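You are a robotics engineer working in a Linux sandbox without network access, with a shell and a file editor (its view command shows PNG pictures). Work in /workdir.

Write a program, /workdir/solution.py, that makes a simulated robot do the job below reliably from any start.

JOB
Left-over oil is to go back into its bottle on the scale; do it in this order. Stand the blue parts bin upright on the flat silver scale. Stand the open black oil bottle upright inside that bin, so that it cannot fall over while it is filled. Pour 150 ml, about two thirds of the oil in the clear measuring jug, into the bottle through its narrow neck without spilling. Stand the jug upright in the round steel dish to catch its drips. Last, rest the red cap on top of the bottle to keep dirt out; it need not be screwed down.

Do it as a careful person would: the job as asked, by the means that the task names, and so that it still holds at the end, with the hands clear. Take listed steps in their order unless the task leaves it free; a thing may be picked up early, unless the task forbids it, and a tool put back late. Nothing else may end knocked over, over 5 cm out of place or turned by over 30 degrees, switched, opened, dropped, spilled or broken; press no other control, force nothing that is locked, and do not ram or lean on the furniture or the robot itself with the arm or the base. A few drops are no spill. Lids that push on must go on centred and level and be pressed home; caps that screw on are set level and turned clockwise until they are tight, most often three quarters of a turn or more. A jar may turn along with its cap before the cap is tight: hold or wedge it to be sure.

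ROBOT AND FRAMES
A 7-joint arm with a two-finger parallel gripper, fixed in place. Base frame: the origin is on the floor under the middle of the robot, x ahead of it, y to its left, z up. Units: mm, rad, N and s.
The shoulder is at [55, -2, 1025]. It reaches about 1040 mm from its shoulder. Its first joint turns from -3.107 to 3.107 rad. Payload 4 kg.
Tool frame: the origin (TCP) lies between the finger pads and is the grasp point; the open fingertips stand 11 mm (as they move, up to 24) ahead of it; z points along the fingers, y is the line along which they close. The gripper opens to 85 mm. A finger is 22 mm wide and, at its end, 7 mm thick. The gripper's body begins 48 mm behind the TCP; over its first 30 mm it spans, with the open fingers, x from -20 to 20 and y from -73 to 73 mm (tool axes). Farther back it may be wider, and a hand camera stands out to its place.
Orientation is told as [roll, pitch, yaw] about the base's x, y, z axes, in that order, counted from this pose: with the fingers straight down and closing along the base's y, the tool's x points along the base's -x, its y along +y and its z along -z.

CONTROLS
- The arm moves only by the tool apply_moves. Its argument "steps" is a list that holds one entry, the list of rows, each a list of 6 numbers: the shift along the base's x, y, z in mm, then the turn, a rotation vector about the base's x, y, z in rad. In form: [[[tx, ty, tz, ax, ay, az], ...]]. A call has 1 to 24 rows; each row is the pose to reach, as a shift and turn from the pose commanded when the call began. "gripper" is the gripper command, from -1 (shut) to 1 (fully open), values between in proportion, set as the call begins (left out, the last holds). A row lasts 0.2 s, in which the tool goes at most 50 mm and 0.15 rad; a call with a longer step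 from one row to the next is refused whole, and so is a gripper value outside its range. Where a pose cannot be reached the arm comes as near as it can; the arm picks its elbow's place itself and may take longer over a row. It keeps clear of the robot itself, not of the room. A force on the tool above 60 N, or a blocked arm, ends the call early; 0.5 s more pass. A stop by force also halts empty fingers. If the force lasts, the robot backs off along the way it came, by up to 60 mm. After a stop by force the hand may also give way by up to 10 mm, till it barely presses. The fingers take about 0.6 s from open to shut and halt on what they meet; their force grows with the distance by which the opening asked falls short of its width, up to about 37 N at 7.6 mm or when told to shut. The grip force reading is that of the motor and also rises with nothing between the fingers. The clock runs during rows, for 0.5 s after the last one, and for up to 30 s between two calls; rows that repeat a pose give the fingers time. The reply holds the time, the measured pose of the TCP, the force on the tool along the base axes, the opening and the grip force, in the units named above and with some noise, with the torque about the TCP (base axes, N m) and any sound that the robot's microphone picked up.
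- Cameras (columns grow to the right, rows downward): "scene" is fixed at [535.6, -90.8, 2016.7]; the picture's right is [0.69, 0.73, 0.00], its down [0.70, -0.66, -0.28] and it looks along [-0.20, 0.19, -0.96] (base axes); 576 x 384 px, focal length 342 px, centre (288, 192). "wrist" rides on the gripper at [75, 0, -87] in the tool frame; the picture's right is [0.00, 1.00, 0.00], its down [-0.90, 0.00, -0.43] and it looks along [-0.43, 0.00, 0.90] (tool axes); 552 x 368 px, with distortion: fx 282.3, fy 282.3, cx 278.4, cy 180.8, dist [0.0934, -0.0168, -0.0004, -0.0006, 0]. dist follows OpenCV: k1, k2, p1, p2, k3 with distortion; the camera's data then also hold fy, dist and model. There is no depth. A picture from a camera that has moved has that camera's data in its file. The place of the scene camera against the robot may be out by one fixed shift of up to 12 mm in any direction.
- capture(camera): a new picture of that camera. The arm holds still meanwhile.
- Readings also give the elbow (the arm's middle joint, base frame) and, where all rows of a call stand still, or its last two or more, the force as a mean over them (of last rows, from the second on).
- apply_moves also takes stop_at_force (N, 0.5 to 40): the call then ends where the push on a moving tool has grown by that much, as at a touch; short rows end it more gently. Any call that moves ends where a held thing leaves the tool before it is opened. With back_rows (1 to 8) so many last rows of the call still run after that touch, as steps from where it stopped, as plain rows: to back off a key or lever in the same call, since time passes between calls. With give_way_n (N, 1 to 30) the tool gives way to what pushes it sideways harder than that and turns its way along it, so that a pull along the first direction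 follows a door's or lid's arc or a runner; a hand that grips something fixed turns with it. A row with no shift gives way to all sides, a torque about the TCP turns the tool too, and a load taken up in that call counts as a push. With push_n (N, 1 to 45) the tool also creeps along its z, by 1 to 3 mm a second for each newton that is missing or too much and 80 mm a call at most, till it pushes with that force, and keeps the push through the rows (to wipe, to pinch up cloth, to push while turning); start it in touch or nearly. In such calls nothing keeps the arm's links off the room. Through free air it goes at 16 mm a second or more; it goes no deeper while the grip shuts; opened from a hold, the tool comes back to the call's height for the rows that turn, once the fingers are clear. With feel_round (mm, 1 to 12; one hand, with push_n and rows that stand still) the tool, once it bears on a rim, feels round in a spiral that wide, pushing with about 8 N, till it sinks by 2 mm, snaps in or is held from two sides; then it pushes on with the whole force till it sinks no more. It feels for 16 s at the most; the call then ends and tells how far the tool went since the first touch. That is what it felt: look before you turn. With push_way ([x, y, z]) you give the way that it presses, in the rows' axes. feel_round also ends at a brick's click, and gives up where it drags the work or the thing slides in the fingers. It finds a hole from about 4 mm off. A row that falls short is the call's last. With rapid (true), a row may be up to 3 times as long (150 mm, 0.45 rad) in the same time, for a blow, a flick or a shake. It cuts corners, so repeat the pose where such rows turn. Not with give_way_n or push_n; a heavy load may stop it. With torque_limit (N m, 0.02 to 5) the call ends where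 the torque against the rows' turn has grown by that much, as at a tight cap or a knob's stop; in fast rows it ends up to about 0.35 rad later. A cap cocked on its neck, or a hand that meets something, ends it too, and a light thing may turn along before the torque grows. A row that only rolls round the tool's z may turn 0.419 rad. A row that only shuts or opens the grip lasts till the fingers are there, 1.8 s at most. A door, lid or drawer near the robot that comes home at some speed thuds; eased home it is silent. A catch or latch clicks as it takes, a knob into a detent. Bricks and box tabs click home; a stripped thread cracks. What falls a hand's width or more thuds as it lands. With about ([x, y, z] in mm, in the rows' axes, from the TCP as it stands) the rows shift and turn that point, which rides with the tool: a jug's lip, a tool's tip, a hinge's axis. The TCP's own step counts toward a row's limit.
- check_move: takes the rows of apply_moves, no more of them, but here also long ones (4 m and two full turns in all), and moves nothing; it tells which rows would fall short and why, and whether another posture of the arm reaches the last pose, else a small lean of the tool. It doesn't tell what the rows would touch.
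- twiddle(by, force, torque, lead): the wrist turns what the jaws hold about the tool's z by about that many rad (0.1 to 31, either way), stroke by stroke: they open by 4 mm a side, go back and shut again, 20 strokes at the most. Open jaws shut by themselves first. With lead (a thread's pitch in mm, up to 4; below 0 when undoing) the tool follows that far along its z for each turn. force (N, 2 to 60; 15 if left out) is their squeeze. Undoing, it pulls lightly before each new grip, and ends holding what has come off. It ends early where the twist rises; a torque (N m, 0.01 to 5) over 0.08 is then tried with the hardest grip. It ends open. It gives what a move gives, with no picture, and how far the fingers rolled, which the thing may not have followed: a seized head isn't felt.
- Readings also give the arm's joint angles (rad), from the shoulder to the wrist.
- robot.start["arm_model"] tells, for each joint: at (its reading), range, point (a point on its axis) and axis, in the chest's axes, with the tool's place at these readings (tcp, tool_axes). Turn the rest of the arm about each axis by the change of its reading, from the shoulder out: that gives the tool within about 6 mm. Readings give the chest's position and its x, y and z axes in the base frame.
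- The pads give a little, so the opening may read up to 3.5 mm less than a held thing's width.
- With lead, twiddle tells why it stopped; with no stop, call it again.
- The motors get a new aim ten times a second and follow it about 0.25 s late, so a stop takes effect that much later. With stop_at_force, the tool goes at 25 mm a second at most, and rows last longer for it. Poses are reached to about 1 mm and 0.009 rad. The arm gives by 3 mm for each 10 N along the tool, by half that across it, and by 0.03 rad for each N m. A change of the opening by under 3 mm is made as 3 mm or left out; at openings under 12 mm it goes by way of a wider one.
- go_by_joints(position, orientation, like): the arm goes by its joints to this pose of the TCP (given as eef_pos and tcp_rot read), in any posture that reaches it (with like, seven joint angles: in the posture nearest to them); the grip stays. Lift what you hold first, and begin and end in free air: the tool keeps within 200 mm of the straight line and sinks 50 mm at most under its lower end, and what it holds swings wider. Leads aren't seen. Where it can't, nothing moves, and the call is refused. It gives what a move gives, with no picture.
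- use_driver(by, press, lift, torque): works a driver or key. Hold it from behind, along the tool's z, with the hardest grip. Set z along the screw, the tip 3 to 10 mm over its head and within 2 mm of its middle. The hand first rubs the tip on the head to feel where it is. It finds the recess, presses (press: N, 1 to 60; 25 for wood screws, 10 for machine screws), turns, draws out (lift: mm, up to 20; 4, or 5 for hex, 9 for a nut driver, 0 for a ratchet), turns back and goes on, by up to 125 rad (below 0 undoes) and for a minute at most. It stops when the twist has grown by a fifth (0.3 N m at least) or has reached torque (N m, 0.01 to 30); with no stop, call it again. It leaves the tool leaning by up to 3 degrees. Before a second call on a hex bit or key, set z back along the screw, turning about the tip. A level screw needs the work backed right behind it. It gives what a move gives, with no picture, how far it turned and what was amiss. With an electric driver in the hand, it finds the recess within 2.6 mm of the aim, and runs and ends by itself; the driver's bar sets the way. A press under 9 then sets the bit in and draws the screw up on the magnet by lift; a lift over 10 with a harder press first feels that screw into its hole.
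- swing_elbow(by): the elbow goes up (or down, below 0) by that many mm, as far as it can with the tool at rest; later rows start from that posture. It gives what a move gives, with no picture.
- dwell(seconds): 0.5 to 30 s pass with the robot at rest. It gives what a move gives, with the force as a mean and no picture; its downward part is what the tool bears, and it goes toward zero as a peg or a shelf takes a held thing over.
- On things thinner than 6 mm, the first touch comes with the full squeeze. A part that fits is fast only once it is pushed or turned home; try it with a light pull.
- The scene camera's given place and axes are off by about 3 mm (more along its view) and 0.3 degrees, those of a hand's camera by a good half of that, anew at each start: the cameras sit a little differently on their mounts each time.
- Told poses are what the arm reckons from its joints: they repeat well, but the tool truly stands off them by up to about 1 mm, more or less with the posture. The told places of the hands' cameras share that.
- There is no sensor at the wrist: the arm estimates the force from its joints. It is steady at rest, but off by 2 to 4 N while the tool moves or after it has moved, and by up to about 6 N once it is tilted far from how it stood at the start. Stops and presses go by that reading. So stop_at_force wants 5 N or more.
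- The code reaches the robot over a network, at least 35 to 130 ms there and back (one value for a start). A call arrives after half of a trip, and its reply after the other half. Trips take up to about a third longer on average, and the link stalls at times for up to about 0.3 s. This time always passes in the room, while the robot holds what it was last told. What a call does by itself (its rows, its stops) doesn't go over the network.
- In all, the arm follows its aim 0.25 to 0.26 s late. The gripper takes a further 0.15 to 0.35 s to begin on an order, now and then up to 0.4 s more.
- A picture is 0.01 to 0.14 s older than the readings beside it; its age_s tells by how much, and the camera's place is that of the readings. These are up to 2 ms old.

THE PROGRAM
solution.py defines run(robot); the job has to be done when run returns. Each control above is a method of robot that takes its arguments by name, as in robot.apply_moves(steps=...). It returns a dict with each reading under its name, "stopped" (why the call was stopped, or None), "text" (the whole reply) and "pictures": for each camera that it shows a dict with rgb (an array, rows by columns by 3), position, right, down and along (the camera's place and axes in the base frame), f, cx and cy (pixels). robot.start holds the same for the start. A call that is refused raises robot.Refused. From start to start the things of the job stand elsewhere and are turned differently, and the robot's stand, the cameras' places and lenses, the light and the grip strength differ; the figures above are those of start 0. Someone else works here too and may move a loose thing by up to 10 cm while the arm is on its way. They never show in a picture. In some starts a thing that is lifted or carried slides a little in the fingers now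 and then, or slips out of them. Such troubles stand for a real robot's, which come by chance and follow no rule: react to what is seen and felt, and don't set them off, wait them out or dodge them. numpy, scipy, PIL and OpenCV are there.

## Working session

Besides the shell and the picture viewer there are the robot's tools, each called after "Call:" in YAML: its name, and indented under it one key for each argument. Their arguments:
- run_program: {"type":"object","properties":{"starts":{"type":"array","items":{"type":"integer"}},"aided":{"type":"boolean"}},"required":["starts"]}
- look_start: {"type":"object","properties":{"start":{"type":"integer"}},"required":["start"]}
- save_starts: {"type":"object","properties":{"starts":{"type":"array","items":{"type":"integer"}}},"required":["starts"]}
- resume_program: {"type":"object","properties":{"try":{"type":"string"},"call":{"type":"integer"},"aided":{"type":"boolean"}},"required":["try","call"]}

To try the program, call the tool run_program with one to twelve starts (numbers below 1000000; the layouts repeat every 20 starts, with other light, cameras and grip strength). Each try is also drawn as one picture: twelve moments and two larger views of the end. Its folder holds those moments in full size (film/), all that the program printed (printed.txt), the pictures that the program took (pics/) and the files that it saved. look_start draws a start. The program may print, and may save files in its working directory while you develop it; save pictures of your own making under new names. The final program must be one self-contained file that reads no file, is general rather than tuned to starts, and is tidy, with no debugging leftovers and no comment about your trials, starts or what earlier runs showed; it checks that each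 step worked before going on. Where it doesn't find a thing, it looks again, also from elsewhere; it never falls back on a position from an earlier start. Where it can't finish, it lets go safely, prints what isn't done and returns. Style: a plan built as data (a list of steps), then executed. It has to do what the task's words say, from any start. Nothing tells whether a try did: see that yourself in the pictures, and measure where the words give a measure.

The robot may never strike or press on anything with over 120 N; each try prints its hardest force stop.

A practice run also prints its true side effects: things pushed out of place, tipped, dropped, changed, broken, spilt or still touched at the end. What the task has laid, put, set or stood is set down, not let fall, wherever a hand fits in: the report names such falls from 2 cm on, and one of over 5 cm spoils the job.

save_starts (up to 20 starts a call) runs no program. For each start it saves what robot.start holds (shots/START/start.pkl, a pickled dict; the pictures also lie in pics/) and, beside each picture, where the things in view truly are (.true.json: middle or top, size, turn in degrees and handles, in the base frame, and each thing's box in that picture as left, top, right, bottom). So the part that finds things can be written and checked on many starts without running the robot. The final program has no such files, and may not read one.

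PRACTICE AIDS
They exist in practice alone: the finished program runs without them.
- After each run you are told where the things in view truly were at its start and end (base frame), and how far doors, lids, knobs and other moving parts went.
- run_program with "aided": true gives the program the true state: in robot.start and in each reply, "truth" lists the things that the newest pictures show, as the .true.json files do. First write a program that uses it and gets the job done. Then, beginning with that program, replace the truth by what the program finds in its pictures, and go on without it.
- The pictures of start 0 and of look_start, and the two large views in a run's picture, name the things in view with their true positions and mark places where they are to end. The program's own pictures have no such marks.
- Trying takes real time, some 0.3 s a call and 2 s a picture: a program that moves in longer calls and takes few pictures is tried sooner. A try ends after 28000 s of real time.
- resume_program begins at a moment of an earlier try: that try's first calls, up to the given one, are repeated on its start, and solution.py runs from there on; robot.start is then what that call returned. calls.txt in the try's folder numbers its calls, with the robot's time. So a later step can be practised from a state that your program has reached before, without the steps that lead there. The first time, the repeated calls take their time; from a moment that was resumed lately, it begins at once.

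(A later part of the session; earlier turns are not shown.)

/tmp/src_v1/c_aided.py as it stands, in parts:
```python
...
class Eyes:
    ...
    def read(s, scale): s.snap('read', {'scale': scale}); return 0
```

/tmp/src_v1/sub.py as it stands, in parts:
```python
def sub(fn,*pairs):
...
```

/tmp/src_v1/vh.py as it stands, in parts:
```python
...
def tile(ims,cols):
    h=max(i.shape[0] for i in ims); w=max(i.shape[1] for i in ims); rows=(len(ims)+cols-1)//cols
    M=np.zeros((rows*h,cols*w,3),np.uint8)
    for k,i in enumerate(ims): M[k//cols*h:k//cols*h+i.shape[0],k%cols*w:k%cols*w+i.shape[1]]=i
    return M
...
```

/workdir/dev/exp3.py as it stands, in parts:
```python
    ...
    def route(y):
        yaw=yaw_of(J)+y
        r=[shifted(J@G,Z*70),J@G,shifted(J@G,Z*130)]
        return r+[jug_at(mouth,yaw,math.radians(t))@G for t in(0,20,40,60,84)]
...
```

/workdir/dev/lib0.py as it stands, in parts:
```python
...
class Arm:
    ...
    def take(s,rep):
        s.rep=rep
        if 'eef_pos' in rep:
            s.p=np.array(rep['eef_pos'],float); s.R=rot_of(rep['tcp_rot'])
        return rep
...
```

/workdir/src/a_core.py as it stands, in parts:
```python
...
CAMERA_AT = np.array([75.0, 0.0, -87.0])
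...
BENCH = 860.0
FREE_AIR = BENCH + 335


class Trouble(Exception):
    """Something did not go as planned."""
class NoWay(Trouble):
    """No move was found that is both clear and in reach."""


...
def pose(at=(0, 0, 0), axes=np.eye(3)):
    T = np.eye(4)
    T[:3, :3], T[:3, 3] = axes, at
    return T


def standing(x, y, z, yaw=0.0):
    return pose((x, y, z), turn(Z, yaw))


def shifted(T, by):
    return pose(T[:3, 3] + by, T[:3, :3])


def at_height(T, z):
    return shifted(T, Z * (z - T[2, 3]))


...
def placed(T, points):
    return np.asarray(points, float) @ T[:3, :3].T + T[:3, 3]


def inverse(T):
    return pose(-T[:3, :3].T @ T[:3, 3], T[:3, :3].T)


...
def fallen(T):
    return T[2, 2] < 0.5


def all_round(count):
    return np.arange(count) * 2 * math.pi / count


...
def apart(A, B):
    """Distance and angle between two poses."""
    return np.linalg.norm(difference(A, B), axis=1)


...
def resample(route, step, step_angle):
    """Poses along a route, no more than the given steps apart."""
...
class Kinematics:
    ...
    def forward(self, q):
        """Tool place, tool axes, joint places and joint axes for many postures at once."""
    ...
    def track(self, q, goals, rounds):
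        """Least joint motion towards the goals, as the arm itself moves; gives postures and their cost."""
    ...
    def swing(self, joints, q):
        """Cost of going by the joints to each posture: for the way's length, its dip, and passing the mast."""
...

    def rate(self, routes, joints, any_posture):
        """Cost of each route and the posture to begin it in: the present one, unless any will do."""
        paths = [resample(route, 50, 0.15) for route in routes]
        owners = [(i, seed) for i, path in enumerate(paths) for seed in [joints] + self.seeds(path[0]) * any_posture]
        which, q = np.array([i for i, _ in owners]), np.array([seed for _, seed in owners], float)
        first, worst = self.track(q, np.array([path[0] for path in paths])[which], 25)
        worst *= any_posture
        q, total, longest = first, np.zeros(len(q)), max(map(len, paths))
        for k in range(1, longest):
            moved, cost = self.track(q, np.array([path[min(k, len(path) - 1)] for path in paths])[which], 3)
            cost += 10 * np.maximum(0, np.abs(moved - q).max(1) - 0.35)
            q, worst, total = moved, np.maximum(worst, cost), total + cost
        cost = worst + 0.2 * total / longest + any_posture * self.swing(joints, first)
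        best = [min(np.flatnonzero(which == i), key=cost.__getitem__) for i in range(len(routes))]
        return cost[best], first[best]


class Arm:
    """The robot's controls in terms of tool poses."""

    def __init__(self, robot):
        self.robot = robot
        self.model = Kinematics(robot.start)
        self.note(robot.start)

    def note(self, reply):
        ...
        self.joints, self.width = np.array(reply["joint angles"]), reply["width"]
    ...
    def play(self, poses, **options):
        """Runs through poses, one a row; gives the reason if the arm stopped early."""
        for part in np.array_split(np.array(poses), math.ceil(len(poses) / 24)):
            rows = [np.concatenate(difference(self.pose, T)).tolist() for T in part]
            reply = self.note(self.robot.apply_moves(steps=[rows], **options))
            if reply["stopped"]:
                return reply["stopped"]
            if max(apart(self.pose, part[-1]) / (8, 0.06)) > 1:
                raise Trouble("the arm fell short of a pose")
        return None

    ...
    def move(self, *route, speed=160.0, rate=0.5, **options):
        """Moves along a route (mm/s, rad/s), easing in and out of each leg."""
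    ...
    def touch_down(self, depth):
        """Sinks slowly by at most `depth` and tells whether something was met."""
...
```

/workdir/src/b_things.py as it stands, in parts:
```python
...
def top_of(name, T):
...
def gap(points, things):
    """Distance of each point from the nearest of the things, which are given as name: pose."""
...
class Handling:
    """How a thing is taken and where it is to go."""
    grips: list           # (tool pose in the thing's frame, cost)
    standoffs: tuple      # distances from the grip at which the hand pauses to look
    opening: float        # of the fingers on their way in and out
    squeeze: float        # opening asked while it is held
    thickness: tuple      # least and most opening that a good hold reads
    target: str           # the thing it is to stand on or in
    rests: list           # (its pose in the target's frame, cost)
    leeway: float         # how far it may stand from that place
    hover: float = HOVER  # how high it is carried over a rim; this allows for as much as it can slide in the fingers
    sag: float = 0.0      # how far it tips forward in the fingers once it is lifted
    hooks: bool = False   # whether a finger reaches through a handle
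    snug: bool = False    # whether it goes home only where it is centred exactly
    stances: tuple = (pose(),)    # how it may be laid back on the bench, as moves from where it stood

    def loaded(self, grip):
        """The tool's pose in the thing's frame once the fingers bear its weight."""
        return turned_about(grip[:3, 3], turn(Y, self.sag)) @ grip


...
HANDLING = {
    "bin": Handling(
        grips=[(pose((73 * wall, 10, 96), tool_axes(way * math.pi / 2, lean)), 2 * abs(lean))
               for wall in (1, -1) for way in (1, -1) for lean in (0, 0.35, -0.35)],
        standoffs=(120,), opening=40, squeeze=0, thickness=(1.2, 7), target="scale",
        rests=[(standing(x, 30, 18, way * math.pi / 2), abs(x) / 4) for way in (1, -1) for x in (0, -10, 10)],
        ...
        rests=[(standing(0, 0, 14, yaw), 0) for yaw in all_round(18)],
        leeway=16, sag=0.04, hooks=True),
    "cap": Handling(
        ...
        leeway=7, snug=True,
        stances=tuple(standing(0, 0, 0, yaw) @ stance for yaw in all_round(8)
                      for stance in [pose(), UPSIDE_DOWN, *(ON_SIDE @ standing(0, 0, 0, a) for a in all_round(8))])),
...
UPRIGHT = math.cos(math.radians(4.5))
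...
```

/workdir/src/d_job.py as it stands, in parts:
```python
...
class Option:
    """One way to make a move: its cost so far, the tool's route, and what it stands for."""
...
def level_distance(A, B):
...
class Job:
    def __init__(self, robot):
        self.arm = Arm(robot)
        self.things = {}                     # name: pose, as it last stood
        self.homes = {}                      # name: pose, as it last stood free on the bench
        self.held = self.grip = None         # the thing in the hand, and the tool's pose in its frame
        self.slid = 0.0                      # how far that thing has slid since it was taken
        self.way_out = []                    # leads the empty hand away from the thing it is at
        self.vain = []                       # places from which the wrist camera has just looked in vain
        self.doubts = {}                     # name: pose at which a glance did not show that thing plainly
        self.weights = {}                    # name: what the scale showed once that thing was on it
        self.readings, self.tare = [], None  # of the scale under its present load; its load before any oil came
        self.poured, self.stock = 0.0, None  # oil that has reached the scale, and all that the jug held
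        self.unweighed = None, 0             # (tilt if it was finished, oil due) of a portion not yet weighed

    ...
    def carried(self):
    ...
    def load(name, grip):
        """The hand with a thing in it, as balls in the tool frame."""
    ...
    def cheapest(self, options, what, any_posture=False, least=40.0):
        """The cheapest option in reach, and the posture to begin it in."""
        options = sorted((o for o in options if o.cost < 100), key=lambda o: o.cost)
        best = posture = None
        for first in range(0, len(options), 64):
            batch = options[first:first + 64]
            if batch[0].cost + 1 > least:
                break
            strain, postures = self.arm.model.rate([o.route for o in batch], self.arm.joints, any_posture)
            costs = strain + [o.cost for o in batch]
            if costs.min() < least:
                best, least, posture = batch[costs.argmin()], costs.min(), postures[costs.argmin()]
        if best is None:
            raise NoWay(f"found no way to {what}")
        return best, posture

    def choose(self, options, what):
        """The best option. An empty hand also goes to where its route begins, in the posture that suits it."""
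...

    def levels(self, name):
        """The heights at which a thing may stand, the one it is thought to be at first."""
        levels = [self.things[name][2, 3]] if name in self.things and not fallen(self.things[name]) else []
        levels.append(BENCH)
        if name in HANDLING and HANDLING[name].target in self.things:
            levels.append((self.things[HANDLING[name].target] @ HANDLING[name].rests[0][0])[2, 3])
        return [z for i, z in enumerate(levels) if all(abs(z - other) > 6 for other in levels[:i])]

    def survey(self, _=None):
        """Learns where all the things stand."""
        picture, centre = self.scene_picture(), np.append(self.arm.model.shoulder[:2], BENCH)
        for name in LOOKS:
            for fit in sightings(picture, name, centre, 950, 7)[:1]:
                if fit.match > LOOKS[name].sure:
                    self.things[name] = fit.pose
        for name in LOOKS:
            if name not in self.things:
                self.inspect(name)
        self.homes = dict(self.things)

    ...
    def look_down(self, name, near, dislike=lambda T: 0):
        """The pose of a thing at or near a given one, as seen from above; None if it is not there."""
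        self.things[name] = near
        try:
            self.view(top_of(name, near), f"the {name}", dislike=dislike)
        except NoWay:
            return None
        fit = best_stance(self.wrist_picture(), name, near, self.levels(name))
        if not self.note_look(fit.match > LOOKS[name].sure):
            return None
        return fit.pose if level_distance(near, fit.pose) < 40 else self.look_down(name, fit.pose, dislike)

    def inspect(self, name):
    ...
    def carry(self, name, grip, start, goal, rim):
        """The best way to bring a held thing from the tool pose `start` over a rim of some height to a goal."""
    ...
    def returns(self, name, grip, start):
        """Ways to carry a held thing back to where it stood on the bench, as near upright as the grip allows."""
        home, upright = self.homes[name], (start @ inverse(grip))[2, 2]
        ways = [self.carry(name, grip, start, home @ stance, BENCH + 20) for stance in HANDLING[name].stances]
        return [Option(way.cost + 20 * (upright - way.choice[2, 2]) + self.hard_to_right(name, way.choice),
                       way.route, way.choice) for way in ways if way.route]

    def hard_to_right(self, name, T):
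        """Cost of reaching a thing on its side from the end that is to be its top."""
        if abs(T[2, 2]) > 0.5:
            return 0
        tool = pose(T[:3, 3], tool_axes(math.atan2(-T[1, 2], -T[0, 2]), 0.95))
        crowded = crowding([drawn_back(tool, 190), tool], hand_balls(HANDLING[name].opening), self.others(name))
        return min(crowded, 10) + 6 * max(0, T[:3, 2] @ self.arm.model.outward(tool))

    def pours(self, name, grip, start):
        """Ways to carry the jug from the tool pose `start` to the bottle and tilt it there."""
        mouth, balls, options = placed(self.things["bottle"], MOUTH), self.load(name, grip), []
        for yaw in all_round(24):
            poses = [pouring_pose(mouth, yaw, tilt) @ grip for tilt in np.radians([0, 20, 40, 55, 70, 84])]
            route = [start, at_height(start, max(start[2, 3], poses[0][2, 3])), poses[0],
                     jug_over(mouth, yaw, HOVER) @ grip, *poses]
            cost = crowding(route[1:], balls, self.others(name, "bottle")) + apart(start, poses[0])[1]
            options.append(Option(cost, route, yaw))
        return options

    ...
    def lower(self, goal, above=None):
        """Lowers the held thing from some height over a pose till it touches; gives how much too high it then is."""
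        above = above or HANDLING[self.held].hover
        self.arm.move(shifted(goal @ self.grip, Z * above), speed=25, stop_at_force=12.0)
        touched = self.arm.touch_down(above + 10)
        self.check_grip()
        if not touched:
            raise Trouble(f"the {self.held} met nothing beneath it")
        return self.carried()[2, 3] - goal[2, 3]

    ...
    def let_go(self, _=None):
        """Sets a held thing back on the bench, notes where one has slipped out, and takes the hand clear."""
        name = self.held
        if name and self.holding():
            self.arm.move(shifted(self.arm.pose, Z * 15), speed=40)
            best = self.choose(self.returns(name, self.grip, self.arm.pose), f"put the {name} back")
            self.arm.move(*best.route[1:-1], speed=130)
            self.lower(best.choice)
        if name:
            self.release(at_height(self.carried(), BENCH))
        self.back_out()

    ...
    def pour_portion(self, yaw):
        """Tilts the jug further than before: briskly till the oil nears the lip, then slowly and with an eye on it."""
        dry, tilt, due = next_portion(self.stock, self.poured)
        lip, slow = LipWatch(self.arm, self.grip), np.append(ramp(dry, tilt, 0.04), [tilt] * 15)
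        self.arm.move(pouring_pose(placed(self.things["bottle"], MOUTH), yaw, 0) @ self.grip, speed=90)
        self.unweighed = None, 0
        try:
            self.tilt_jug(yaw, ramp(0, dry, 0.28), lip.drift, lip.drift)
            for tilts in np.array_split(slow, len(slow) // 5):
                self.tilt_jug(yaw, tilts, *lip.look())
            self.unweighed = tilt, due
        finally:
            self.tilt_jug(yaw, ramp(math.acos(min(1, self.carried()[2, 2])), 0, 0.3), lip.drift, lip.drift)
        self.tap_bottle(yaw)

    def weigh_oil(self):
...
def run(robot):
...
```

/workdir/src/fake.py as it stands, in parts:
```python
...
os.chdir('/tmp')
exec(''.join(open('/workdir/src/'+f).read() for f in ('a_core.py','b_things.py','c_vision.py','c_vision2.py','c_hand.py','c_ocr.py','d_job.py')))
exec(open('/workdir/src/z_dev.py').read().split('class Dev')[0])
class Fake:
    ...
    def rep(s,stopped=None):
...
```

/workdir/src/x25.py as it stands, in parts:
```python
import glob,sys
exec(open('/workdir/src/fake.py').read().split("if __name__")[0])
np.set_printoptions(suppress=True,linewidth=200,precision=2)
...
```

```bash
cd /workdir/src && tail -32 ../runs/056_start33955/solution.py; cat ../runs/055_start33955/log.txt | tail -32 | cut -c1-200
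```

```text
        except mishaps as mishap:
            print(f"Could not yet {step.words}: {mishap}.")
    return False


def run(robot):
    job, left = Job(robot), list(PLAN)
    mishaps = (Trouble, robot.Refused)
    while left and carry_out(job, left[0], mishaps):
        left.pop(0)
    carry_out(job, WITHDRAW, mishaps)
    print(f"Poured {job.poured / OIL_DENSITY:.0f} ml by the scale.")
    print("Not done: " + "; ".join(step.words for step in left) + "." if left else "All steps are done.")

np.set_printoptions(suppress=True, linewidth=200, precision=2)
def run(robot):
    job = Job(robot); job.things = {'bin': standing(417, 305, 878, -2.356), 'scale': standing(403, 276, 860, -.785), 'bottle': standing(416, 305, 882, -.785), 'jug': standing(658, 21, 860, -.785), 'dish': standing(792, -141, 860), 'cap': standing(622, 198, 860)}
    job.homes = dict(job.things); job.held = 'jug'; arm = job.arm
    grips = [HANDLING['jug'].loaded(g) for g, _ in HANDLING['jug'].grips]
    job.grip = max(grips, key=lambda g: (arm.pose @ inverse(g))[2, 2]); print(arm.joints)
    def ask(route, step=150):
        poses = resample([arm.pose, *route], step, step / 300)[1:]
        return len(poses), robot.check_move(steps=[[np.concatenate(difference(arm.pose, T)).tolist() for T in poses[:24]]])['text'][:130]
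    for o in job.pours('jug', job.grip, arm.pose):
        c = arm.model.rate([o.route], arm.joints, False)[0]
        if c < 15: print('pour', round(math.degrees(o.choice)), round(o.cost, 1), c, ask(o.route), ask(o.route[4:], 40))
    yaw = math.radians(330); mouth = placed(job.things['bottle'], MOUTH)
    arm.move(pouring_pose(mouth, yaw, 0) @ job.grip, speed=90); q = arm.joints[None]
    for a in range(0, 54, 9):
        ts = np.radians(np.linspace(a, a + 9, 4)[1:]); job.tilt_jug(yaw, ts, np.zeros(3), np.zeros(3))
        for t in ts: q, c = arm.model.track(q, (pouring_pose(mouth, yaw, t) @ job.grip)[None], 3)
        print(a + 9, arm.joints, q[0])
look 23 bottle True 0.59 [ 2.6 -0.5  0. ] -0.1 
look 24 bottle True 0.54 [1.7 2.5 0. ] 0.1 
pinpoint bottle [1.3 0.8 0. ] -0.1
look 25 dish True 0.86 [ 3.1 -3.5  0. ] 0.0 
look 26 dish True 0.72 [-1.8 -2.5  0. ] 0.0 
pinpoint dish [ 1.1 -0.6  0. ] 0.0
PLAN look at the jug -1.9 [0.2] [ 0.15  0.43 -0.12  0.89  0.29  1.57 -0.74] -> [ 0.14  0.41 -0.12  1.1   0.29  1.39 -0.78] 
look 27 jug True 0.8 [-0.7 -2.2  0. ] -0.2 
PLAN look at the jug 2.1 [0.5] [-0.5   0.64 -0.85  0.69  0.2   1.75  0.92] -> [-0.52  0.67 -0.84  0.82  0.21  1.6   0.94] 
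look 28 jug True 0.79 [ 2.1 -0.3  0. ] -0.3 
pinpoint jug [-0.2  0.1  0. ] -0.2
PLAN take the jug 0.9 [0.6] [-1.26  0.6  -0.86  1.25 -0.6   1.23  1.48] -> [-1.39  0.37 -2.2   2.22 -0.65 -0.54  2.31] 
near 29 jug 0.45
near 30 jug 0.32
  q [-0.92  0.92 -0.82  1.51 -0.66  0.59  1.76] [718. -51. 971.]
PLAN pour 0.3 [0.3] [-0.92  0.93 -0.82  1.51 -0.66  0.6   1.76] -> [-1.39  0.37 -2.2   2.22 -0.66 -0.54  2.32] 5.76
  q [-0.74  0.38 -0.91  1.5  -0.73  0.9   1.3 ] [ 598.  192. 1216.]
  q [-0.98 -0.05 -1.    1.82 -1.14  1.01  1.47] [ 474.  264. 1220.]
  q [-0.98 -0.05 -1.    1.82 -1.14  1.02  1.47] [ 473.  264. 1220.]
touch jug 6.9
  q [-0.96 -0.06 -0.97  1.8  -1.13  1.03  1.45] [ 474.  264. 1228.]
PLAN look at the display -0.7 [0.4] [-0.96 -0.06 -0.98  1.8  -1.13  1.03  1.45] -> [-0.76  0.68 -0.8   2.06 -0.54  1.17  1.96] 
  q [-0.77  0.68 -0.81  2.05 -0.53  1.16  1.93] [306. 172. 978.]
ocr 31 0.9 3.11 881
  q [-0.92 -0.06 -0.93  1.81 -1.14  1.02  1.45] [ 474.  264. 1228.]
weigh 881 
PLAN pour 0.0 [0.3] [-0.91 -0.06 -0.93  1.81 -1.14  1.02  1.45] -> [-1.45  0.35 -2.25  2.22 -0.65 -0.53  2.29] 5.76
  q [-0.74  0.37 -0.91  1.49 -0.73  0.91  1.3 ] [ 598.  193. 1222.]
  q [-0.97 -0.06 -0.98  1.81 -1.14  1.03  1.46] [ 474.  263. 1227.]
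  q [-0.96 -0.05 -0.99  1.8  -1.12  1.03  1.44] [ 474.  264. 1228.]
touch jug 2.9
  q [-0.94 -0.06 -0.96  1.79 -1.12  1.03  1.44] [ 473.  264. 1230.]
```

```bash
cd /workdir/src && cat > x39.py <<'E'
import sys; argv=sys.argv[1:]; __name__='x'
exec(open('/workdir/src/fake.py').read())
def trace(m,route,q,step,ang):
    q=np.array([q]); out=[]; path=resample(route,step,ang)
    for T0,T in zip(path,path[1:]):
        q0=q; q,c=m.track(q,T[None],3); at,R,pts,ax=m.forward(q); Jm=np.concatenate([np.cross(ax,at[:,None]-pts)/300,ax],2)[0]
        out.append([c[0],np.linalg.svd(Jm)[1][-1],abs(q[0,1]),abs(q[0,5]),np.abs(q-q0).max()/max(apart(T0,T)/(50,.15))/.15,math.hypot(q[0,1],q[0,5])])
    out=np.array(out); return f'c {out[:,0].max():5.1f} sig {out[:,1].min():.2f} q2 {out[:,2].min():.2f} q6 {out[:,3].min():.2f} v {out[:,4].max():4.1f} h {out[:,5].min():.2f}',q[0].round(1)
if argv[0]=='fail':
    import copy; st=pickle.load(open('/workdir/shots/0/start.pkl','rb'))
    f=Fake(0); job=Job(f); m=job.arm.model
    job.things = {'bin': standing(417, 305, 878, -2.356), 'scale': standing(403, 276, 860, -.785), 'bottle': standing(416, 305, 882, -.785), 'jug': standing(658, 21, 860, -.785), 'dish': standing(792, -141, 860), 'cap': standing(622, 198, 860)}
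    q=np.array([-0.92,0.93,-0.82,1.51,-0.66,0.6,1.76]); f.q=q[None]; job.arm.note(f.rep()); job.held='jug'
    job.grip = max([HANDLING['jug'].loaded(g) for g, _ in HANDLING['jug'].grips], key=lambda g: (job.arm.pose @ inverse(g))[2, 2])
    for o in job.pours('jug',job.grip,job.arm.pose):
        c=m.rate([o.route],q,False)[0][0]
        if c<30: print(round(math.degrees(o.choice)),round(o.cost,1),round(c,1),*trace(m,o.route,q,50,.15),'|',*trace(m,o.route,q,17,.05))
else:
  _c=Job.cheapest
  def ch2(s,options,what,any_posture=False,least=40):
    b,p=_c(s,options,what,any_posture,least)
    if what in ('pour','carry the jug','carry the bin','carry the bottle','carry the cap') and what not in seen:
        seen.add(what); print(n,what[-6:],np.round(np.degrees(b.choice)) if what=='pour' else '',round(b.cost,1),trace(s.arm.model,b.route,s.arm.joints,50,.15)[0],'|',trace(s.arm.model,b.route,s.arm.joints,17,.05)[0],flush=True)
    return b,p
  Job.cheapest=ch2
  for n in map(int,argv):
    seen=set(); run(Fake(n))
E
export OMP_NUM_THREADS=1; python x39.py fail; (python x39.py 0 1 2 3 4 5 6 7 8 9 > /tmp/a.txt & python x39.py 10 11 12 13 14 15 16 17 18 19 > /tmp/b.txt; wait); cat /tmp/a.txt /tmp/b.txt | grep -E 'pour|jug' | grep -v Pour | sort -k2,2 -s
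```

```text
0 0.8 0.3 c   0.3 sig 0.25 q2 0.46 q6 0.05 v  1.6 h 0.73 [-1.   0.8 -1.9  2.  -0.5 -0.   2.7] | c   0.2 sig 0.25 q2 0.46 q6 0.01 v  1.8 h 0.73 [-1.   0.8 -1.9  2.  -0.5 -0.   2.7]
15 1.0 6.2 c   4.9 sig 0.07 q2 0.62 q6 0.32 v  3.4 h 0.91 [-0.8  0.9 -1.7  1.8 -0.6  0.3  2.9] | c   5.1 sig 0.07 q2 0.62 q6 0.32 v  4.8 h 0.92 [-0.8  0.9 -1.7  1.8 -0.6  0.3  2.9]
330 0.3 0.3 c   0.3 sig 0.18 q2 0.07 q6 0.04 v  1.5 h 0.38 [-1.4  0.4 -2.2  2.2 -0.7 -0.5  2.3] | c   0.3 sig 0.15 q2 0.01 q6 0.03 v  2.0 h 0.36 [-1.3  0.4 -2.2  2.2 -0.7 -0.6  2.4]
345 0.5 0.2 c   0.2 sig 0.25 q2 0.25 q6 0.01 v  1.3 h 0.56 [-1.1  0.6 -2.   2.1 -0.5 -0.4  2.5] | c   0.2 sig 0.25 q2 0.25 q6 0.01 v  1.3 h 0.55 [-1.1  0.6 -2.   2.1 -0.5 -0.3  2.5]
0 he jug  0.3 c   0.1 sig 0.24 q2 0.27 q6 0.36 v  2.1 h 0.99 | c   0.1 sig 0.24 q2 0.27 q6 0.36 v  2.1 h 0.99
1 he jug  0.2 c   0.0 sig 0.25 q2 0.31 q6 0.73 v  4.9 h 0.92 | c   0.0 sig 0.25 q2 0.31 q6 0.73 v  4.9 h 0.92
2 he jug  0.4 c   0.1 sig 0.23 q2 0.30 q6 0.03 v 1728.0 h 0.68 | c   0.1 sig 0.23 q2 0.30 q6 0.01 v 1728.0 h 0.68
3 he jug  0.5 c   0.2 sig 0.32 q2 0.53 q6 0.01 v  3.9 h 0.70 | c   0.2 sig 0.32 q2 0.53 q6 0.01 v  3.9 h 0.70
4 he jug  0.5 c   0.2 sig 0.32 q2 0.53 q6 0.01 v  7.8 h 0.70 | c   0.2 sig 0.32 q2 0.53 q6 0.01 v  7.8 h 0.70
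5 he jug  0.3 c   0.1 sig 0.22 q2 0.30 q6 0.12 v 896.0 h 0.82 | c   0.1 sig 0.23 q2 0.30 q6 0.12 v 896.0 h 0.82
6 he jug  0.3 c   0.1 sig 0.20 q2 0.13 q6 0.01 v 144.0 h 0.76 | c   0.1 sig 0.21 q2 0.13 q6 0.01 v 144.0 h 0.76
7 he jug  0.3 c   0.1 sig 0.22 q2 0.30 q6 0.12 v  inf h 0.81 | c   0.1 sig 0.22 q2 0.30 q6 0.12 v  inf h 0.82
8 he jug  0.3 c   0.1 sig 0.20 q2 0.13 q6 0.01 v 47.7 h 0.76 | c   0.1 sig 0.21 q2 0.13 q6 0.01 v 47.7 h 0.76
9 he jug  0.5 c   0.2 sig 0.32 q2 0.53 q6 0.01 v 112.0 h 0.70 | c   0.2 sig 0.32 q2 0.53 q6 0.01 v 112.0 h 0.70
10 he jug  0.3 c   0.1 sig 0.20 q2 0.13 q6 0.01 v  8.3 h 0.76 | c   0.1 sig 0.21 q2 0.13 q6 0.01 v  8.3 h 0.76
11 he jug  0.4 c   0.1 sig 0.19 q2 0.12 q6 0.02 v 96.0 h 0.53 | c   0.1 sig 0.19 q2 0.12 q6 0.01 v 96.0 h 0.53
12 he jug  0.2 c   0.2 sig 0.15 q2 0.12 q6 0.80 v  2.3 h 1.09 | c   0.2 sig 0.15 q2 0.12 q6 0.80 v  2.3 h 1.09
13 he jug  0.4 c   0.3 sig 0.28 q2 0.38 q6 0.04 v 13.0 h 0.49 | c   0.3 sig 0.28 q2 0.38 q6 0.00 v 13.0 h 0.50
14 he jug  0.2 c   0.0 sig 0.24 q2 0.17 q6 0.50 v  9.1 h 0.83 | c   0.0 sig 0.24 q2 0.16 q6 0.50 v  9.1 h 0.83
15 he jug  0.4 c   0.1 sig 0.24 q2 0.29 q6 0.01 v 11.1 h 0.79 | c   0.1 sig 0.24 q2 0.29 q6 0.01 v 11.1 h 0.79
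16 he jug  0.3 c   0.1 sig 0.22 q2 0.30 q6 0.12 v 629.2 h 0.82 | c   0.1 sig 0.23 q2 0.30 q6 0.12 v 629.2 h 0.82
17 he jug  0.3 c   0.1 sig 0.20 q2 0.35 q6 0.27 v 52.1 h 0.98 | c   0.1 sig 0.20 q2 0.35 q6 0.27 v 52.1 h 0.98
18 he jug  0.2 c   0.0 sig 0.24 q2 0.17 q6 0.50 v  inf h 0.83 | c   0.0 sig 0.24 q2 0.17 q6 0.50 v  inf h 0.83
19 he jug  0.3 c   0.1 sig 0.20 q2 0.23 q6 0.04 v  5.9 h 0.75 | c   0.1 sig 0.20 q2 0.23 q6 0.01 v  5.9 h 0.75
0 pour 0.0 0.8 c   0.2 sig 0.29 q2 0.42 q6 0.04 v  1.3 h 0.62 | c   0.2 sig 0.29 q2 0.43 q6 0.01 v  1.4 h 0.62
1 pour 0.0 0.8 c   0.1 sig 0.15 q2 0.24 q6 0.02 v  2.0 h 0.51 | c   0.3 sig 0.14 q2 0.23 q6 0.02 v  2.1 h 0.49
2 pour 0.0 0.8 c   0.2 sig 0.31 q2 0.51 q6 0.03 v  1.2 h 0.71 | c   0.2 sig 0.31 q2 0.51 q6 0.01 v  1.3 h 0.71
3 pour 15.0 1.0 c   0.2 sig 0.32 q2 0.79 q6 0.06 v  1.2 h 0.88 | c   0.5 sig 0.31 q2 0.79 q6 0.07 v  1.3 h 0.89
4 pour 15.0 1.0 c   0.2 sig 0.32 q2 0.79 q6 0.07 v  1.2 h 0.88 | c   0.5 sig 0.32 q2 0.79 q6 0.07 v  1.3 h 0.89
5 pour 0.0 0.8 c   0.1 sig 0.24 q2 0.38 q6 0.05 v  1.3 h 0.53 | c   0.1 sig 0.24 q2 0.39 q6 0.01 v  1.4 h 0.52
6 pour 345.0 0.5 c   0.2 sig 0.16 q2 0.12 q6 0.00 v  1.7 h 0.47 | c   0.2 sig 0.15 q2 0.12 q6 0.00 v  2.1 h 0.45
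7 pour 0.0 0.8 c   0.1 sig 0.24 q2 0.38 q6 0.05 v  1.3 h 0.53 | c   0.1 sig 0.24 q2 0.39 q6 0.01 v  1.4 h 0.52
8 pour 345.0 0.5 c   0.2 sig 0.16 q2 0.12 q6 0.00 v  1.8 h 0.47 | c   0.2 sig 0.15 q2 0.12 q6 0.00 v  2.1 h 0.45
9 pour 15.0 1.0 c   0.2 sig 0.32 q2 0.79 q6 0.06 v  1.2 h 0.88 | c   0.5 sig 0.31 q2 0.79 q6 0.07 v  1.3 h 0.89
10 pour 345.0 0.5 c   0.2 sig 0.16 q2 0.12 q6 0.00 v  1.7 h 0.47 | c   0.2 sig 0.15 q2 0.12 q6 0.00 v  2.1 h 0.45
11 pour 330.0 0.3 c   0.2 sig 0.17 q2 0.12 q6 0.01 v  1.3 h 0.36 | c   0.2 sig 0.17 q2 0.12 q6 0.01 v  1.3 h 0.36
12 pour 0.0 0.8 c   0.3 sig 0.15 q2 0.11 q6 0.05 v  1.8 h 0.54 | c   0.3 sig 0.15 q2 0.10 q6 0.02 v  2.3 h 0.52
13 pour 0.0 0.8 c   0.3 sig 0.18 q2 0.30 q6 0.04 v  1.3 h 0.44 | c   0.3 sig 0.18 q2 0.30 q6 0.01 v  1.4 h 0.44
14 pour 345.0 0.5 c   0.2 sig 0.15 q2 0.16 q6 0.08 v  1.7 h 0.39 | c   0.2 sig 0.15 q2 0.16 q6 0.01 v  1.8 h 0.39
15 pour 330.0 0.3 c   0.3 sig 0.18 q2 0.06 q6 0.04 v  1.5 h 0.38 | c   0.3 sig 0.15 q2 0.01 q6 0.03 v  1.9 h 0.36
16 pour 0.0 0.8 c   0.1 sig 0.24 q2 0.38 q6 0.05 v  1.3 h 0.53 | c   0.1 sig 0.24 q2 0.39 q6 0.01 v  1.4 h 0.52
17 pour 300.0 0.5 c   0.1 sig 0.17 q2 0.34 q6 0.06 v  1.6 h 0.53 | c   0.1 sig 0.18 q2 0.34 q6 0.01 v  1.6 h 0.53
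18 pour 345.0 0.5 c   0.2 sig 0.15 q2 0.16 q6 0.08 v  1.7 h 0.39 | c   0.2 sig 0.15 q2 0.16 q6 0.01 v  1.7 h 0.39
19 pour 330.0 0.3 c   0.3 sig 0.15 q2 0.02 q6 0.07 v  1.4 h 0.28 | c   0.4 sig 0.14 q2 0.02 q6 0.01 v  1.6 h 0.27/workdir/src/x39.py:7: RuntimeWarning: divide by zero encountered in scalar divide
  out.append([c[0],np.linalg.svd(Jm)[1][-1],abs(q[0,1]),abs(q[0,5]),np.abs(q-q0).max()/max(apart(T0,T)/(50,.15))/.15,math.hypot(q[0,1],q[0,5])])
/workdir/src/x39.py:7: RuntimeWarning: divide by zero encountered in scalar divide
  out.append([c[0],np.linalg.svd(Jm)[1][-1],abs(q[0,1]),abs(q[0,5]),np.abs(q-q0).max()/max(apart(T0,T)/(50,.15))/.15,math.hypot(q[0,1],q[0,5])])
```

```bash
cd /workdir/src && cat > x40.py <<'E'
import sys; argv=sys.argv[1:]; __name__='x'
exec(open('/workdir/src/fake.py').read())
def trace(m,route,q,step,ang):
    q=np.array([q]*5); q[:,2]+=[0,-.25,.25,-.5,.5]; out=[]; path=resample(route,step,ang); q,_=m.track(q,np.array([path[0]]*5),20)
    for T in path[1:]:
        q0=q; q,c=m.track(q,np.array([T]*5),3); at,R,pts,ax=m.forward(q); Jm=np.concatenate([np.cross(ax,at[:,None]-pts)/300,ax],2)[0]
        out.append([*c,np.linalg.svd(Jm)[1][-1],math.hypot(q[0,1],q[0,5]),np.minimum(q[0]-m.low,m.high-q[0]).min()])
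    out=np.array(out); return f'c {np.minimum(out[:,:5].max(0),99).round().astype(int)} sig {out[:,5].min():.2f} h {out[:,6].min():.2f} mg {out[:,7].min():.2f}'
_c=Job.cheapest
def ch2(s,options,what,any_posture=False,least=40):
    b,p=_c(s,options,what,any_posture,least)
    if what=='pour' and what not in seen:
        seen.add(what); m=s.arm.model
        cs=m.rate([o.route for o in options],s.arm.joints,False)[0]
        for o,c in zip(options,cs):
            if c+o.cost<5: print(n,'*' if o is b else ' ',round(math.degrees(o.choice)),round(o.cost,1),round(c,1),trace(m,o.route,s.arm.joints,30,.09),flush=True)
        raise KeyboardInterrupt
    return b,p
Job.cheapest=ch2
for n in map(int,argv):
    seen=set()
    try: run(Fake(n))
    except KeyboardInterrupt: pass
E
export OMP_NUM_THREADS=1; (python x40.py 0 1 2 3 5 6 11 > /tmp/a.txt & python x40.py 12 13 14 15 17 19 > /tmp/b.txt; wait); cat /tmp/a.txt /tmp/b.txt
```

```text
0 * 0 0.8 0.3 c [0 0 0 0 0] sig 0.29 h 0.62 mg 0.33
0   15 1.0 0.2 c [0 0 0 0 0] sig 0.28 h 0.83 mg 0.48
0   30 1.3 0.2 c [0 0 0 0 0] sig 0.19 h 0.91 mg 0.40
0   345 0.5 0.8 c [1 1 1 1 1] sig 0.18 h 0.45 mg 0.24
1 * 0 0.8 0.1 c [ 0  0  3  1 99] sig 0.14 h 0.49 mg 0.53
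1   345 0.5 1.7 c [2 1 4 1 8] sig 0.09 h 0.29 mg 0.57
2 * 0 0.8 0.2 c [0 0 0 0 0] sig 0.31 h 0.71 mg 0.39
2   15 1.0 0.2 c [0 0 0 0 0] sig 0.25 h 0.93 mg 0.56
2   30 1.3 1.9 c [1 1 1 1 1] sig 0.12 h 1.02 mg 0.22
2   330 0.3 2.6 c [3 4 1 5 2] sig 0.14 h 0.38 mg 0.20
2   345 0.5 0.6 c [1 1 1 1 1] sig 0.22 h 0.53 mg 0.26
3   0 0.8 0.8 c [1 1 1 1 1] sig 0.27 h 0.64 mg 0.22
3 * 15 1.0 0.2 c [0 0 0 1 0] sig 0.32 h 0.88 mg 0.35
3   330 0.3 3.9 c [4 4 4 4 3] sig 0.19 h 0.46 mg 0.16
3   345 0.5 1.6 c [1 1 1 1 1] sig 0.19 h 0.50 mg 0.15
5 * 0 0.8 0.2 c [0 0 0 0 0] sig 0.24 h 0.53 mg 0.51
5   15 1.0 0.2 c [0 0 0 0 0] sig 0.18 h 0.73 mg 0.53
5   345 0.5 1.7 c [2 2 2 2 2] sig 0.10 h 0.32 mg 0.43
6   0 0.8 1.0 c [ 1  0  4  0 32] sig 0.24 h 0.64 mg 0.28
6   15 1.0 3.4 c [ 3  1  6  0 49] sig 0.18 h 0.82 mg 0.12
6 * 345 0.5 0.2 c [ 0  0 11  0 99] sig 0.15 h 0.46 mg 0.35
11   0 0.8 0.2 c [0 0 1 0 4] sig 0.18 h 0.73 mg 0.40
11 * 330 0.3 0.2 c [0 0 0 0 2] sig 0.17 h 0.36 mg 0.41
11   345 0.5 0.2 c [0 0 0 0 0] sig 0.25 h 0.56 mg 0.50
12 * 0 0.8 0.4 c [0 0 0 0 0] sig 0.15 h 0.53 mg 0.30
12   15 1.0 0.2 c [0 0 0 0 0] sig 0.20 h 0.70 mg 0.43
12   30 1.3 0.2 c [0 0 0 0 1] sig 0.20 h 0.80 mg 0.38
13 * 0 0.8 0.3 c [0 0 0 0 0] sig 0.18 h 0.44 mg 0.33
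13   345 0.5 1.8 c [2 2 2 2 2] sig 0.10 h 0.26 mg 0.31
14   0 0.8 0.2 c [0 0 0 0 2] sig 0.20 h 0.59 mg 0.42
14   15 1.0 3.3 c [ 3  1  5  1 27] sig 0.12 h 0.76 mg 0.14
14 * 345 0.5 0.2 c [0 0 1 0 5] sig 0.15 h 0.40 mg 0.43
15   0 0.8 0.3 c [0 0 1 0 6] sig 0.25 h 0.73 mg 0.36
15 * 330 0.3 0.3 c [ 0  0 99 99 99] sig 0.18 h 0.37 mg 0.31
15   345 0.5 0.2 c [0 0 0 0 4] sig 0.25 h 0.56 mg 0.40
17   255 0.3 3.9 c [4 4 4 5 4] sig 0.07 h 0.18 mg 0.51
17   285 0.3 1.0 c [ 1  0  4  1 99] sig 0.11 h 0.33 mg 0.48
17 * 300 0.5 0.2 c [ 0  0  1  0 22] sig 0.18 h 0.53 mg 0.46
19   0 0.8 0.2 c [0 0 0 0 1] sig 0.23 h 0.67 mg 0.49
19 * 330 0.3 0.3 c [ 0  1  2  1 99] sig 0.14 h 0.28 mg 0.40
19   345 0.5 0.2 c [0 0 0 0 0] sig 0.22 h 0.48 mg 0.46
```

```bash
cd /workdir/src && cat > x41.py <<'E'
import sys; argv=sys.argv[1:]; __name__='x'
exec(open('/workdir/src/fake.py').read())
f=Fake(0); job=Job(f); m=job.arm.model
job.things = {'bin': standing(417, 305, 878, -2.356), 'scale': standing(403, 276, 860, -.785), 'bottle': standing(416, 305, 882, -.785), 'jug': standing(658, 21, 860, -.785), 'dish': standing(792, -141, 860), 'cap': standing(622, 198, 860)}
q=np.array([-2.71,-0.35,-2.31,1.49,-1.32,1.43,1.62]); f.q=q[None]; job.arm.note(f.rep()); job.held='jug'
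job.grip = max([HANDLING['jug'].loaded(g) for g, _ in HANDLING['jug'].grips], key=lambda g: (job.arm.pose @ inverse(g))[2, 2])
print(job.carried().round(2))
for nm,home in (('home',job.things['jug']),('dish',shifted(job.things['dish'],14*Z))):
  for yaw in all_round(12):
    o=job.carry('jug',job.grip,job.arm.pose,home@standing(0,0,0,yaw),BENCH+20)
    if o.route: print(nm,round(math.degrees(yaw)),round(o.cost,1),m.rate([o.route],q,False)[0].round(1))
E
python x41.py
```

```text
[[   0.87    0.49    0.    522.07]
 [  -0.49    0.87    0.    248.51]
 [  -0.     -0.      1.   1143.72]
 [   0.      0.      0.      1.  ]]
home 0 0.1 [386.9]
home 30 0.1 [1108.6]
home 60 0.2 [2612.4]
home 90 0.4 [3913.7]
home 120 0.5 [3820.7]
home 150 0.7 [3893.9]
home 180 0.9 [3880.9]
home 210 0.9 [519.6]
home 240 124.2 [33.6]
home 270 0.6 [36.5]
home 300 0.4 [5.6]
home 330 0.2 [5.8]
dish 0 0.8 [3215.1]
dish 30 1.0 [4489.3]
dish 60 1.1 [4161.5]
dish 90 1.3 [4142.8]
dish 120 1.4 [4065.8]
dish 150 1.6 [3902.1]
dish 180 1.4 [9.9]
dish 210 1.3 [4.4]
dish 240 1.1 [3.6]
dish 270 1.0 [244.2]
dish 300 0.8 [1288.8]
dish 330 0.7 [2256.2]
```

```bash
cd /workdir/src && cat sub.py && cat > /tmp/e1.py <<'E'
import sys; sys.path.insert(0,'/workdir/src')
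from sub import sub
sub('a_core.py',
('    def rate(self, routes, joints, any_posture):', 'class Arm:'),
'''    def run_along(self, q, paths):
        """The postures, near the given ones, in which paths of equal length begin, and the cost of going on."""
        first, worst = self.track(q, paths[:, 0], 25)
        q, worst, total = first, 0, 0
        for goals in paths.swapaxes(0, 1):
            moved, cost = self.track(q, goals, 3)
            cost += 10 * np.maximum(0, np.abs(moved - q).max(1) - 0.35)
            q, worst, total = moved, np.maximum(worst, cost), total + cost
        return first, worst + 0.2 * total / paths.shape[1]

    def rate(self, routes, costs, joints, any_posture):
        """The best of the routes: its number, its whole cost, and the posture to begin it in.

        That is the present posture, unless any will do. As the arm picks its elbow's place itself, the best few
        are also tried with the elbow off to either side; a route that then goes badly costs more."""
        paths = [resample(route, 50, 0.15) for route in routes]
        paths = np.array([path.take(range(max(map(len, paths))), 0, mode="clip") for path in paths])
        owners = [(i, seed) for i, path in enumerate(paths) for seed in [joints] + self.seeds(path[0]) * any_posture]
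        which, seeds = (np.array(column) for column in zip(*owners))
        first, strain = self.run_along(seeds, paths[which])
        cost = np.take(costs, which) + strain + any_posture * self.swing(joints, first)
        few = np.argsort(cost)[:32]
        astray = np.vstack([first[few] + side * ELBOW_PLAY for side in (-1, 1)])
        worse = self.run_along(astray, paths[np.tile(which[few], 2)])[1].reshape(2, -1).max(0) - strain[few]
        cost = cost[few] + np.clip(worse / 4, 0, 4)
        return which[few][cost.argmin()], cost.min(), first[few][cost.argmin()]


''',
'''FREE_AIR = BENCH + 335
''','''FREE_AIR = BENCH + 335
ELBOW_PLAY = np.array([0, 0, 0.4, 0, 0, 0, 0])
''',
'''raise Trouble("the arm fell short of a pose")''','''raise NoWay("the arm fell short of a pose")''',
'''    """No move was found that is both clear and in reach."""''','''    """A move is out of reach, or none was found that is both clear and in reach."""''')
sub('d_job.py',
('            strain, postures = self.arm.model.rate(','        if best is None:'),
'''            i, cost, q = self.arm.model.rate([o.route for o in batch], [o.cost for o in batch], self.arm.joints,
                                             any_posture)
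            if cost < least:
                best, least, posture = batch[i], cost, q
''',
('    def levels(self, name):','    def survey('),
'''    def rest_level(self, name, T=None):
        """The height at which a thing stands on its target; that of the bench if pose T is not over the target."""
        how = HANDLING.get(name)
        if not how or how.target not in self.things:
            return BENCH
        target = self.things[how.target]
        beside = T is not None and gap(at_height(T, target[2, 3])[:3, 3], {how.target: target}) > 0
        return BENCH if beside else (target @ how.rests[0][0])[2, 3]

    def levels(self, name):
        """The heights at which a thing may stand, the one it is thought to be at first."""
        levels = [self.things[name][2, 3]] if name in self.things and not fallen(self.things[name]) else []
        levels += [BENCH, self.rest_level(name)]
        return [z for i, z in enumerate(levels) if all(abs(z - other) > 6 for other in levels[:i])]

    def grounded(self, name, T):
        """A pose seen from the wrist, on the level that its place allows: levels close together look alike."""
        rise, sight = self.rest_level(name, T) - T[2, 3], top_of(name, T) - placed(self.arm.pose, CAMERA_AT)
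        return shifted(T, sight * rise / sight[2]) if T[2, 2] > UPRIGHT and abs(rise) < 25 else T

''',
'''        return fit.pose if level_distance(near, fit.pose) < 40 else self.look_down(name, fit.pose, dislike)
''','''        found = self.grounded(name, fit.pose)
        return found if level_distance(near, found) < 40 else self.look_down(name, found, dislike)
''',
('        ways = [self.carry(name, grip, start, home @ stance, BENCH + 20)','    def hard_to_right'),
'''        ways = [(self.carry(name, grip, start, home @ stance, BENCH + 20), cost)
                for stance, cost in HANDLING[name].stances]
        return [Option(way.cost + cost + 20 * (upright - way.choice[2, 2]) + self.hard_to_right(name, way.choice),
                       way.route, way.choice) for way, cost in ways if way.route]

''',
'''            options.append(Option(cost, route, yaw))''','''            options.append(Option(cost + 10 * self.stalled.count(yaw), route, yaw))''',
'''        touched = self.arm.touch_down(above + 10)''','''        touched = self.arm.touch_down(above + 20)''',
'''            self.arm.move(shifted(self.arm.pose, Z * 15), speed=40)
            best = self.choose(self.returns(name, self.grip, self.arm.pose), f"put the {name} back")
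''','''            best = self.choose(self.returns(name, self.grip, shifted(self.arm.pose, Z * 15)), f"put the {name} back")
            self.arm.move(best.route[0], speed=40)
''',
'''            self.unweighed = tilt, due
        finally:''','''            self.unweighed = tilt, due
        except NoWay:
            self.stalled.append(yaw)
            raise
        finally:''',
'''        self.weights = {}  ''','''        self.stalled = []                    # ways of facing the bottle in which the arm could not tilt the jug
        self.weights = {}  ''')
sub('b_things.py',
'''    stances: tuple = (pose(),)    # how it may be laid back on the bench, as moves from where it stood''',
'''    stances: tuple = ((pose(), 0),)   # how it may be laid back on the bench: (move from where it stood, cost)''',
'''        leeway=16, sag=0.04, hooks=True),''','''        leeway=16, sag=0.04, hooks=True,
        stances=tuple((standing(0, 0, 0, yaw), 12 * math.sin(yaw / 2)) for yaw in all_round(18))),''',
'''        stances=tuple(standing(0, 0, 0, yaw) @ stance for yaw in all_round(8)''','''        stances=tuple((standing(0, 0, 0, yaw) @ stance, 0) for yaw in all_round(8)''')
E
python /tmp/e1.py && grep -n "def run_along" -A32 a_core.py; grep -n "rate(" *.py | grep -v '^x'
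```

```text
def sub(fn,*pairs):
    s=open(fn).read()
    for a,b in zip(pairs[::2],pairs[1::2]):
        if isinstance(a,tuple):
            i=s.index(a[0]); j=s.index(a[1],i) if a[1] else len(s); s=s[:i]+b+s[j:]
        else:
            assert s.count(a)==1,(fn,a,s.count(a)); s=s.replace(a,b)
    open(fn,'w').write(s)
217:    def run_along(self, q, paths):
218-        """The postures, near the given ones, in which paths of equal length begin, and the cost of going on."""
219-        first, worst = self.track(q, paths[:, 0], 25)
220-        q, worst, total = first, 0, 0
221-        for goals in paths.swapaxes(0, 1):
222-            moved, cost = self.track(q, goals, 3)
223-            cost += 10 * np.maximum(0, np.abs(moved - q).max(1) - 0.35)
224-            q, worst, total = moved, np.maximum(worst, cost), total + cost
225-        return first, worst + 0.2 * total / paths.shape[1]
226-
227-    def rate(self, routes, costs, joints, any_posture):
228-        """The best of the routes: its number, its whole cost, and the posture to begin it in.
229-
230-        That is the present posture, unless any will do. As the arm picks its elbow's place itself, the best few
231-        are also tried with the elbow off to either side; a route that then goes badly costs more."""
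232-        paths = [resample(route, 50, 0.15) for route in routes]
233-        paths = np.array([path.take(range(max(map(len, paths))), 0, mode="clip") for path in paths])
234-        owners = [(i, seed) for i, path in enumerate(paths) for seed in [joints] + self.seeds(path[0]) * any_posture]
235-        which, seeds = (np.array(column) for column in zip(*owners))
236-        first, strain = self.run_along(seeds, paths[which])
237-        cost = np.take(costs, which) + strain + any_posture * self.swing(joints, first)
238-        few = np.argsort(cost)[:32]
239-        astray = np.vstack([first[few] + side * ELBOW_PLAY for side in (-1, 1)])
240-        worse = self.run_along(astray, paths[np.tile(which[few], 2)])[1].reshape(2, -1).max(0) - strain[few]
241-        cost = cost[few] + np.clip(worse / 4, 0, 4)
242-        return which[few][cost.argmin()], cost.min(), first[few][cost.argmin()]
243-
244-
245-class Arm:
246-    """The robot's controls in terms of tool poses."""
247-
248-    def __init__(self, robot):
249-        self.robot = robot
a_core.py:142:        for j, K in enumerate(self.skew):
a_core.py:227:    def rate(self, routes, costs, joints, any_posture):
a_core.py:234:        owners = [(i, seed) for i, path in enumerate(paths) for seed in [joints] + self.seeds(path[0]) * any_posture]
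c_vision.py:124:    for i, rim in enumerate(rims):
d_job.py:59:            i, cost, q = self.arm.model.rate([o.route for o in batch], [o.cost for o in batch], self.arm.joints,
d_job.py:163:        return [z for i, z in enumerate(levels) if all(abs(z - other) > 6 for other in levels[:i])]
fake.py:44:    L.append((what,round(b.cost,1),round(s.arm.model.rate([b.route],s.arm.joints,any_posture)[0][0],1))); return b,p
vh.py:13:    for k,i in enumerate(ims): M[k//cols*h:k//cols*h+i.shape[0],k%cols*w:k%cols*w+i.shape[1]]=i
z_capdrop.py:7:    ok = [i for i, T in enumerate(P) if i > 3 and gap(at_height(T, 900)[:3, 3], {'bin': s.things['bin']}) > 12]; i = _rng.choice(ok)
z_joints.py:9:        log('PLAN', what, round(b.cost, 1), m.rate([b.route], s.arm.joints, any_posture)[0].round(1), p.round(2), '->', q[0].round(2), np.round(b.choice, 2) if np.ndim(b.choice) == 0 and b.choice is not None else '')
```

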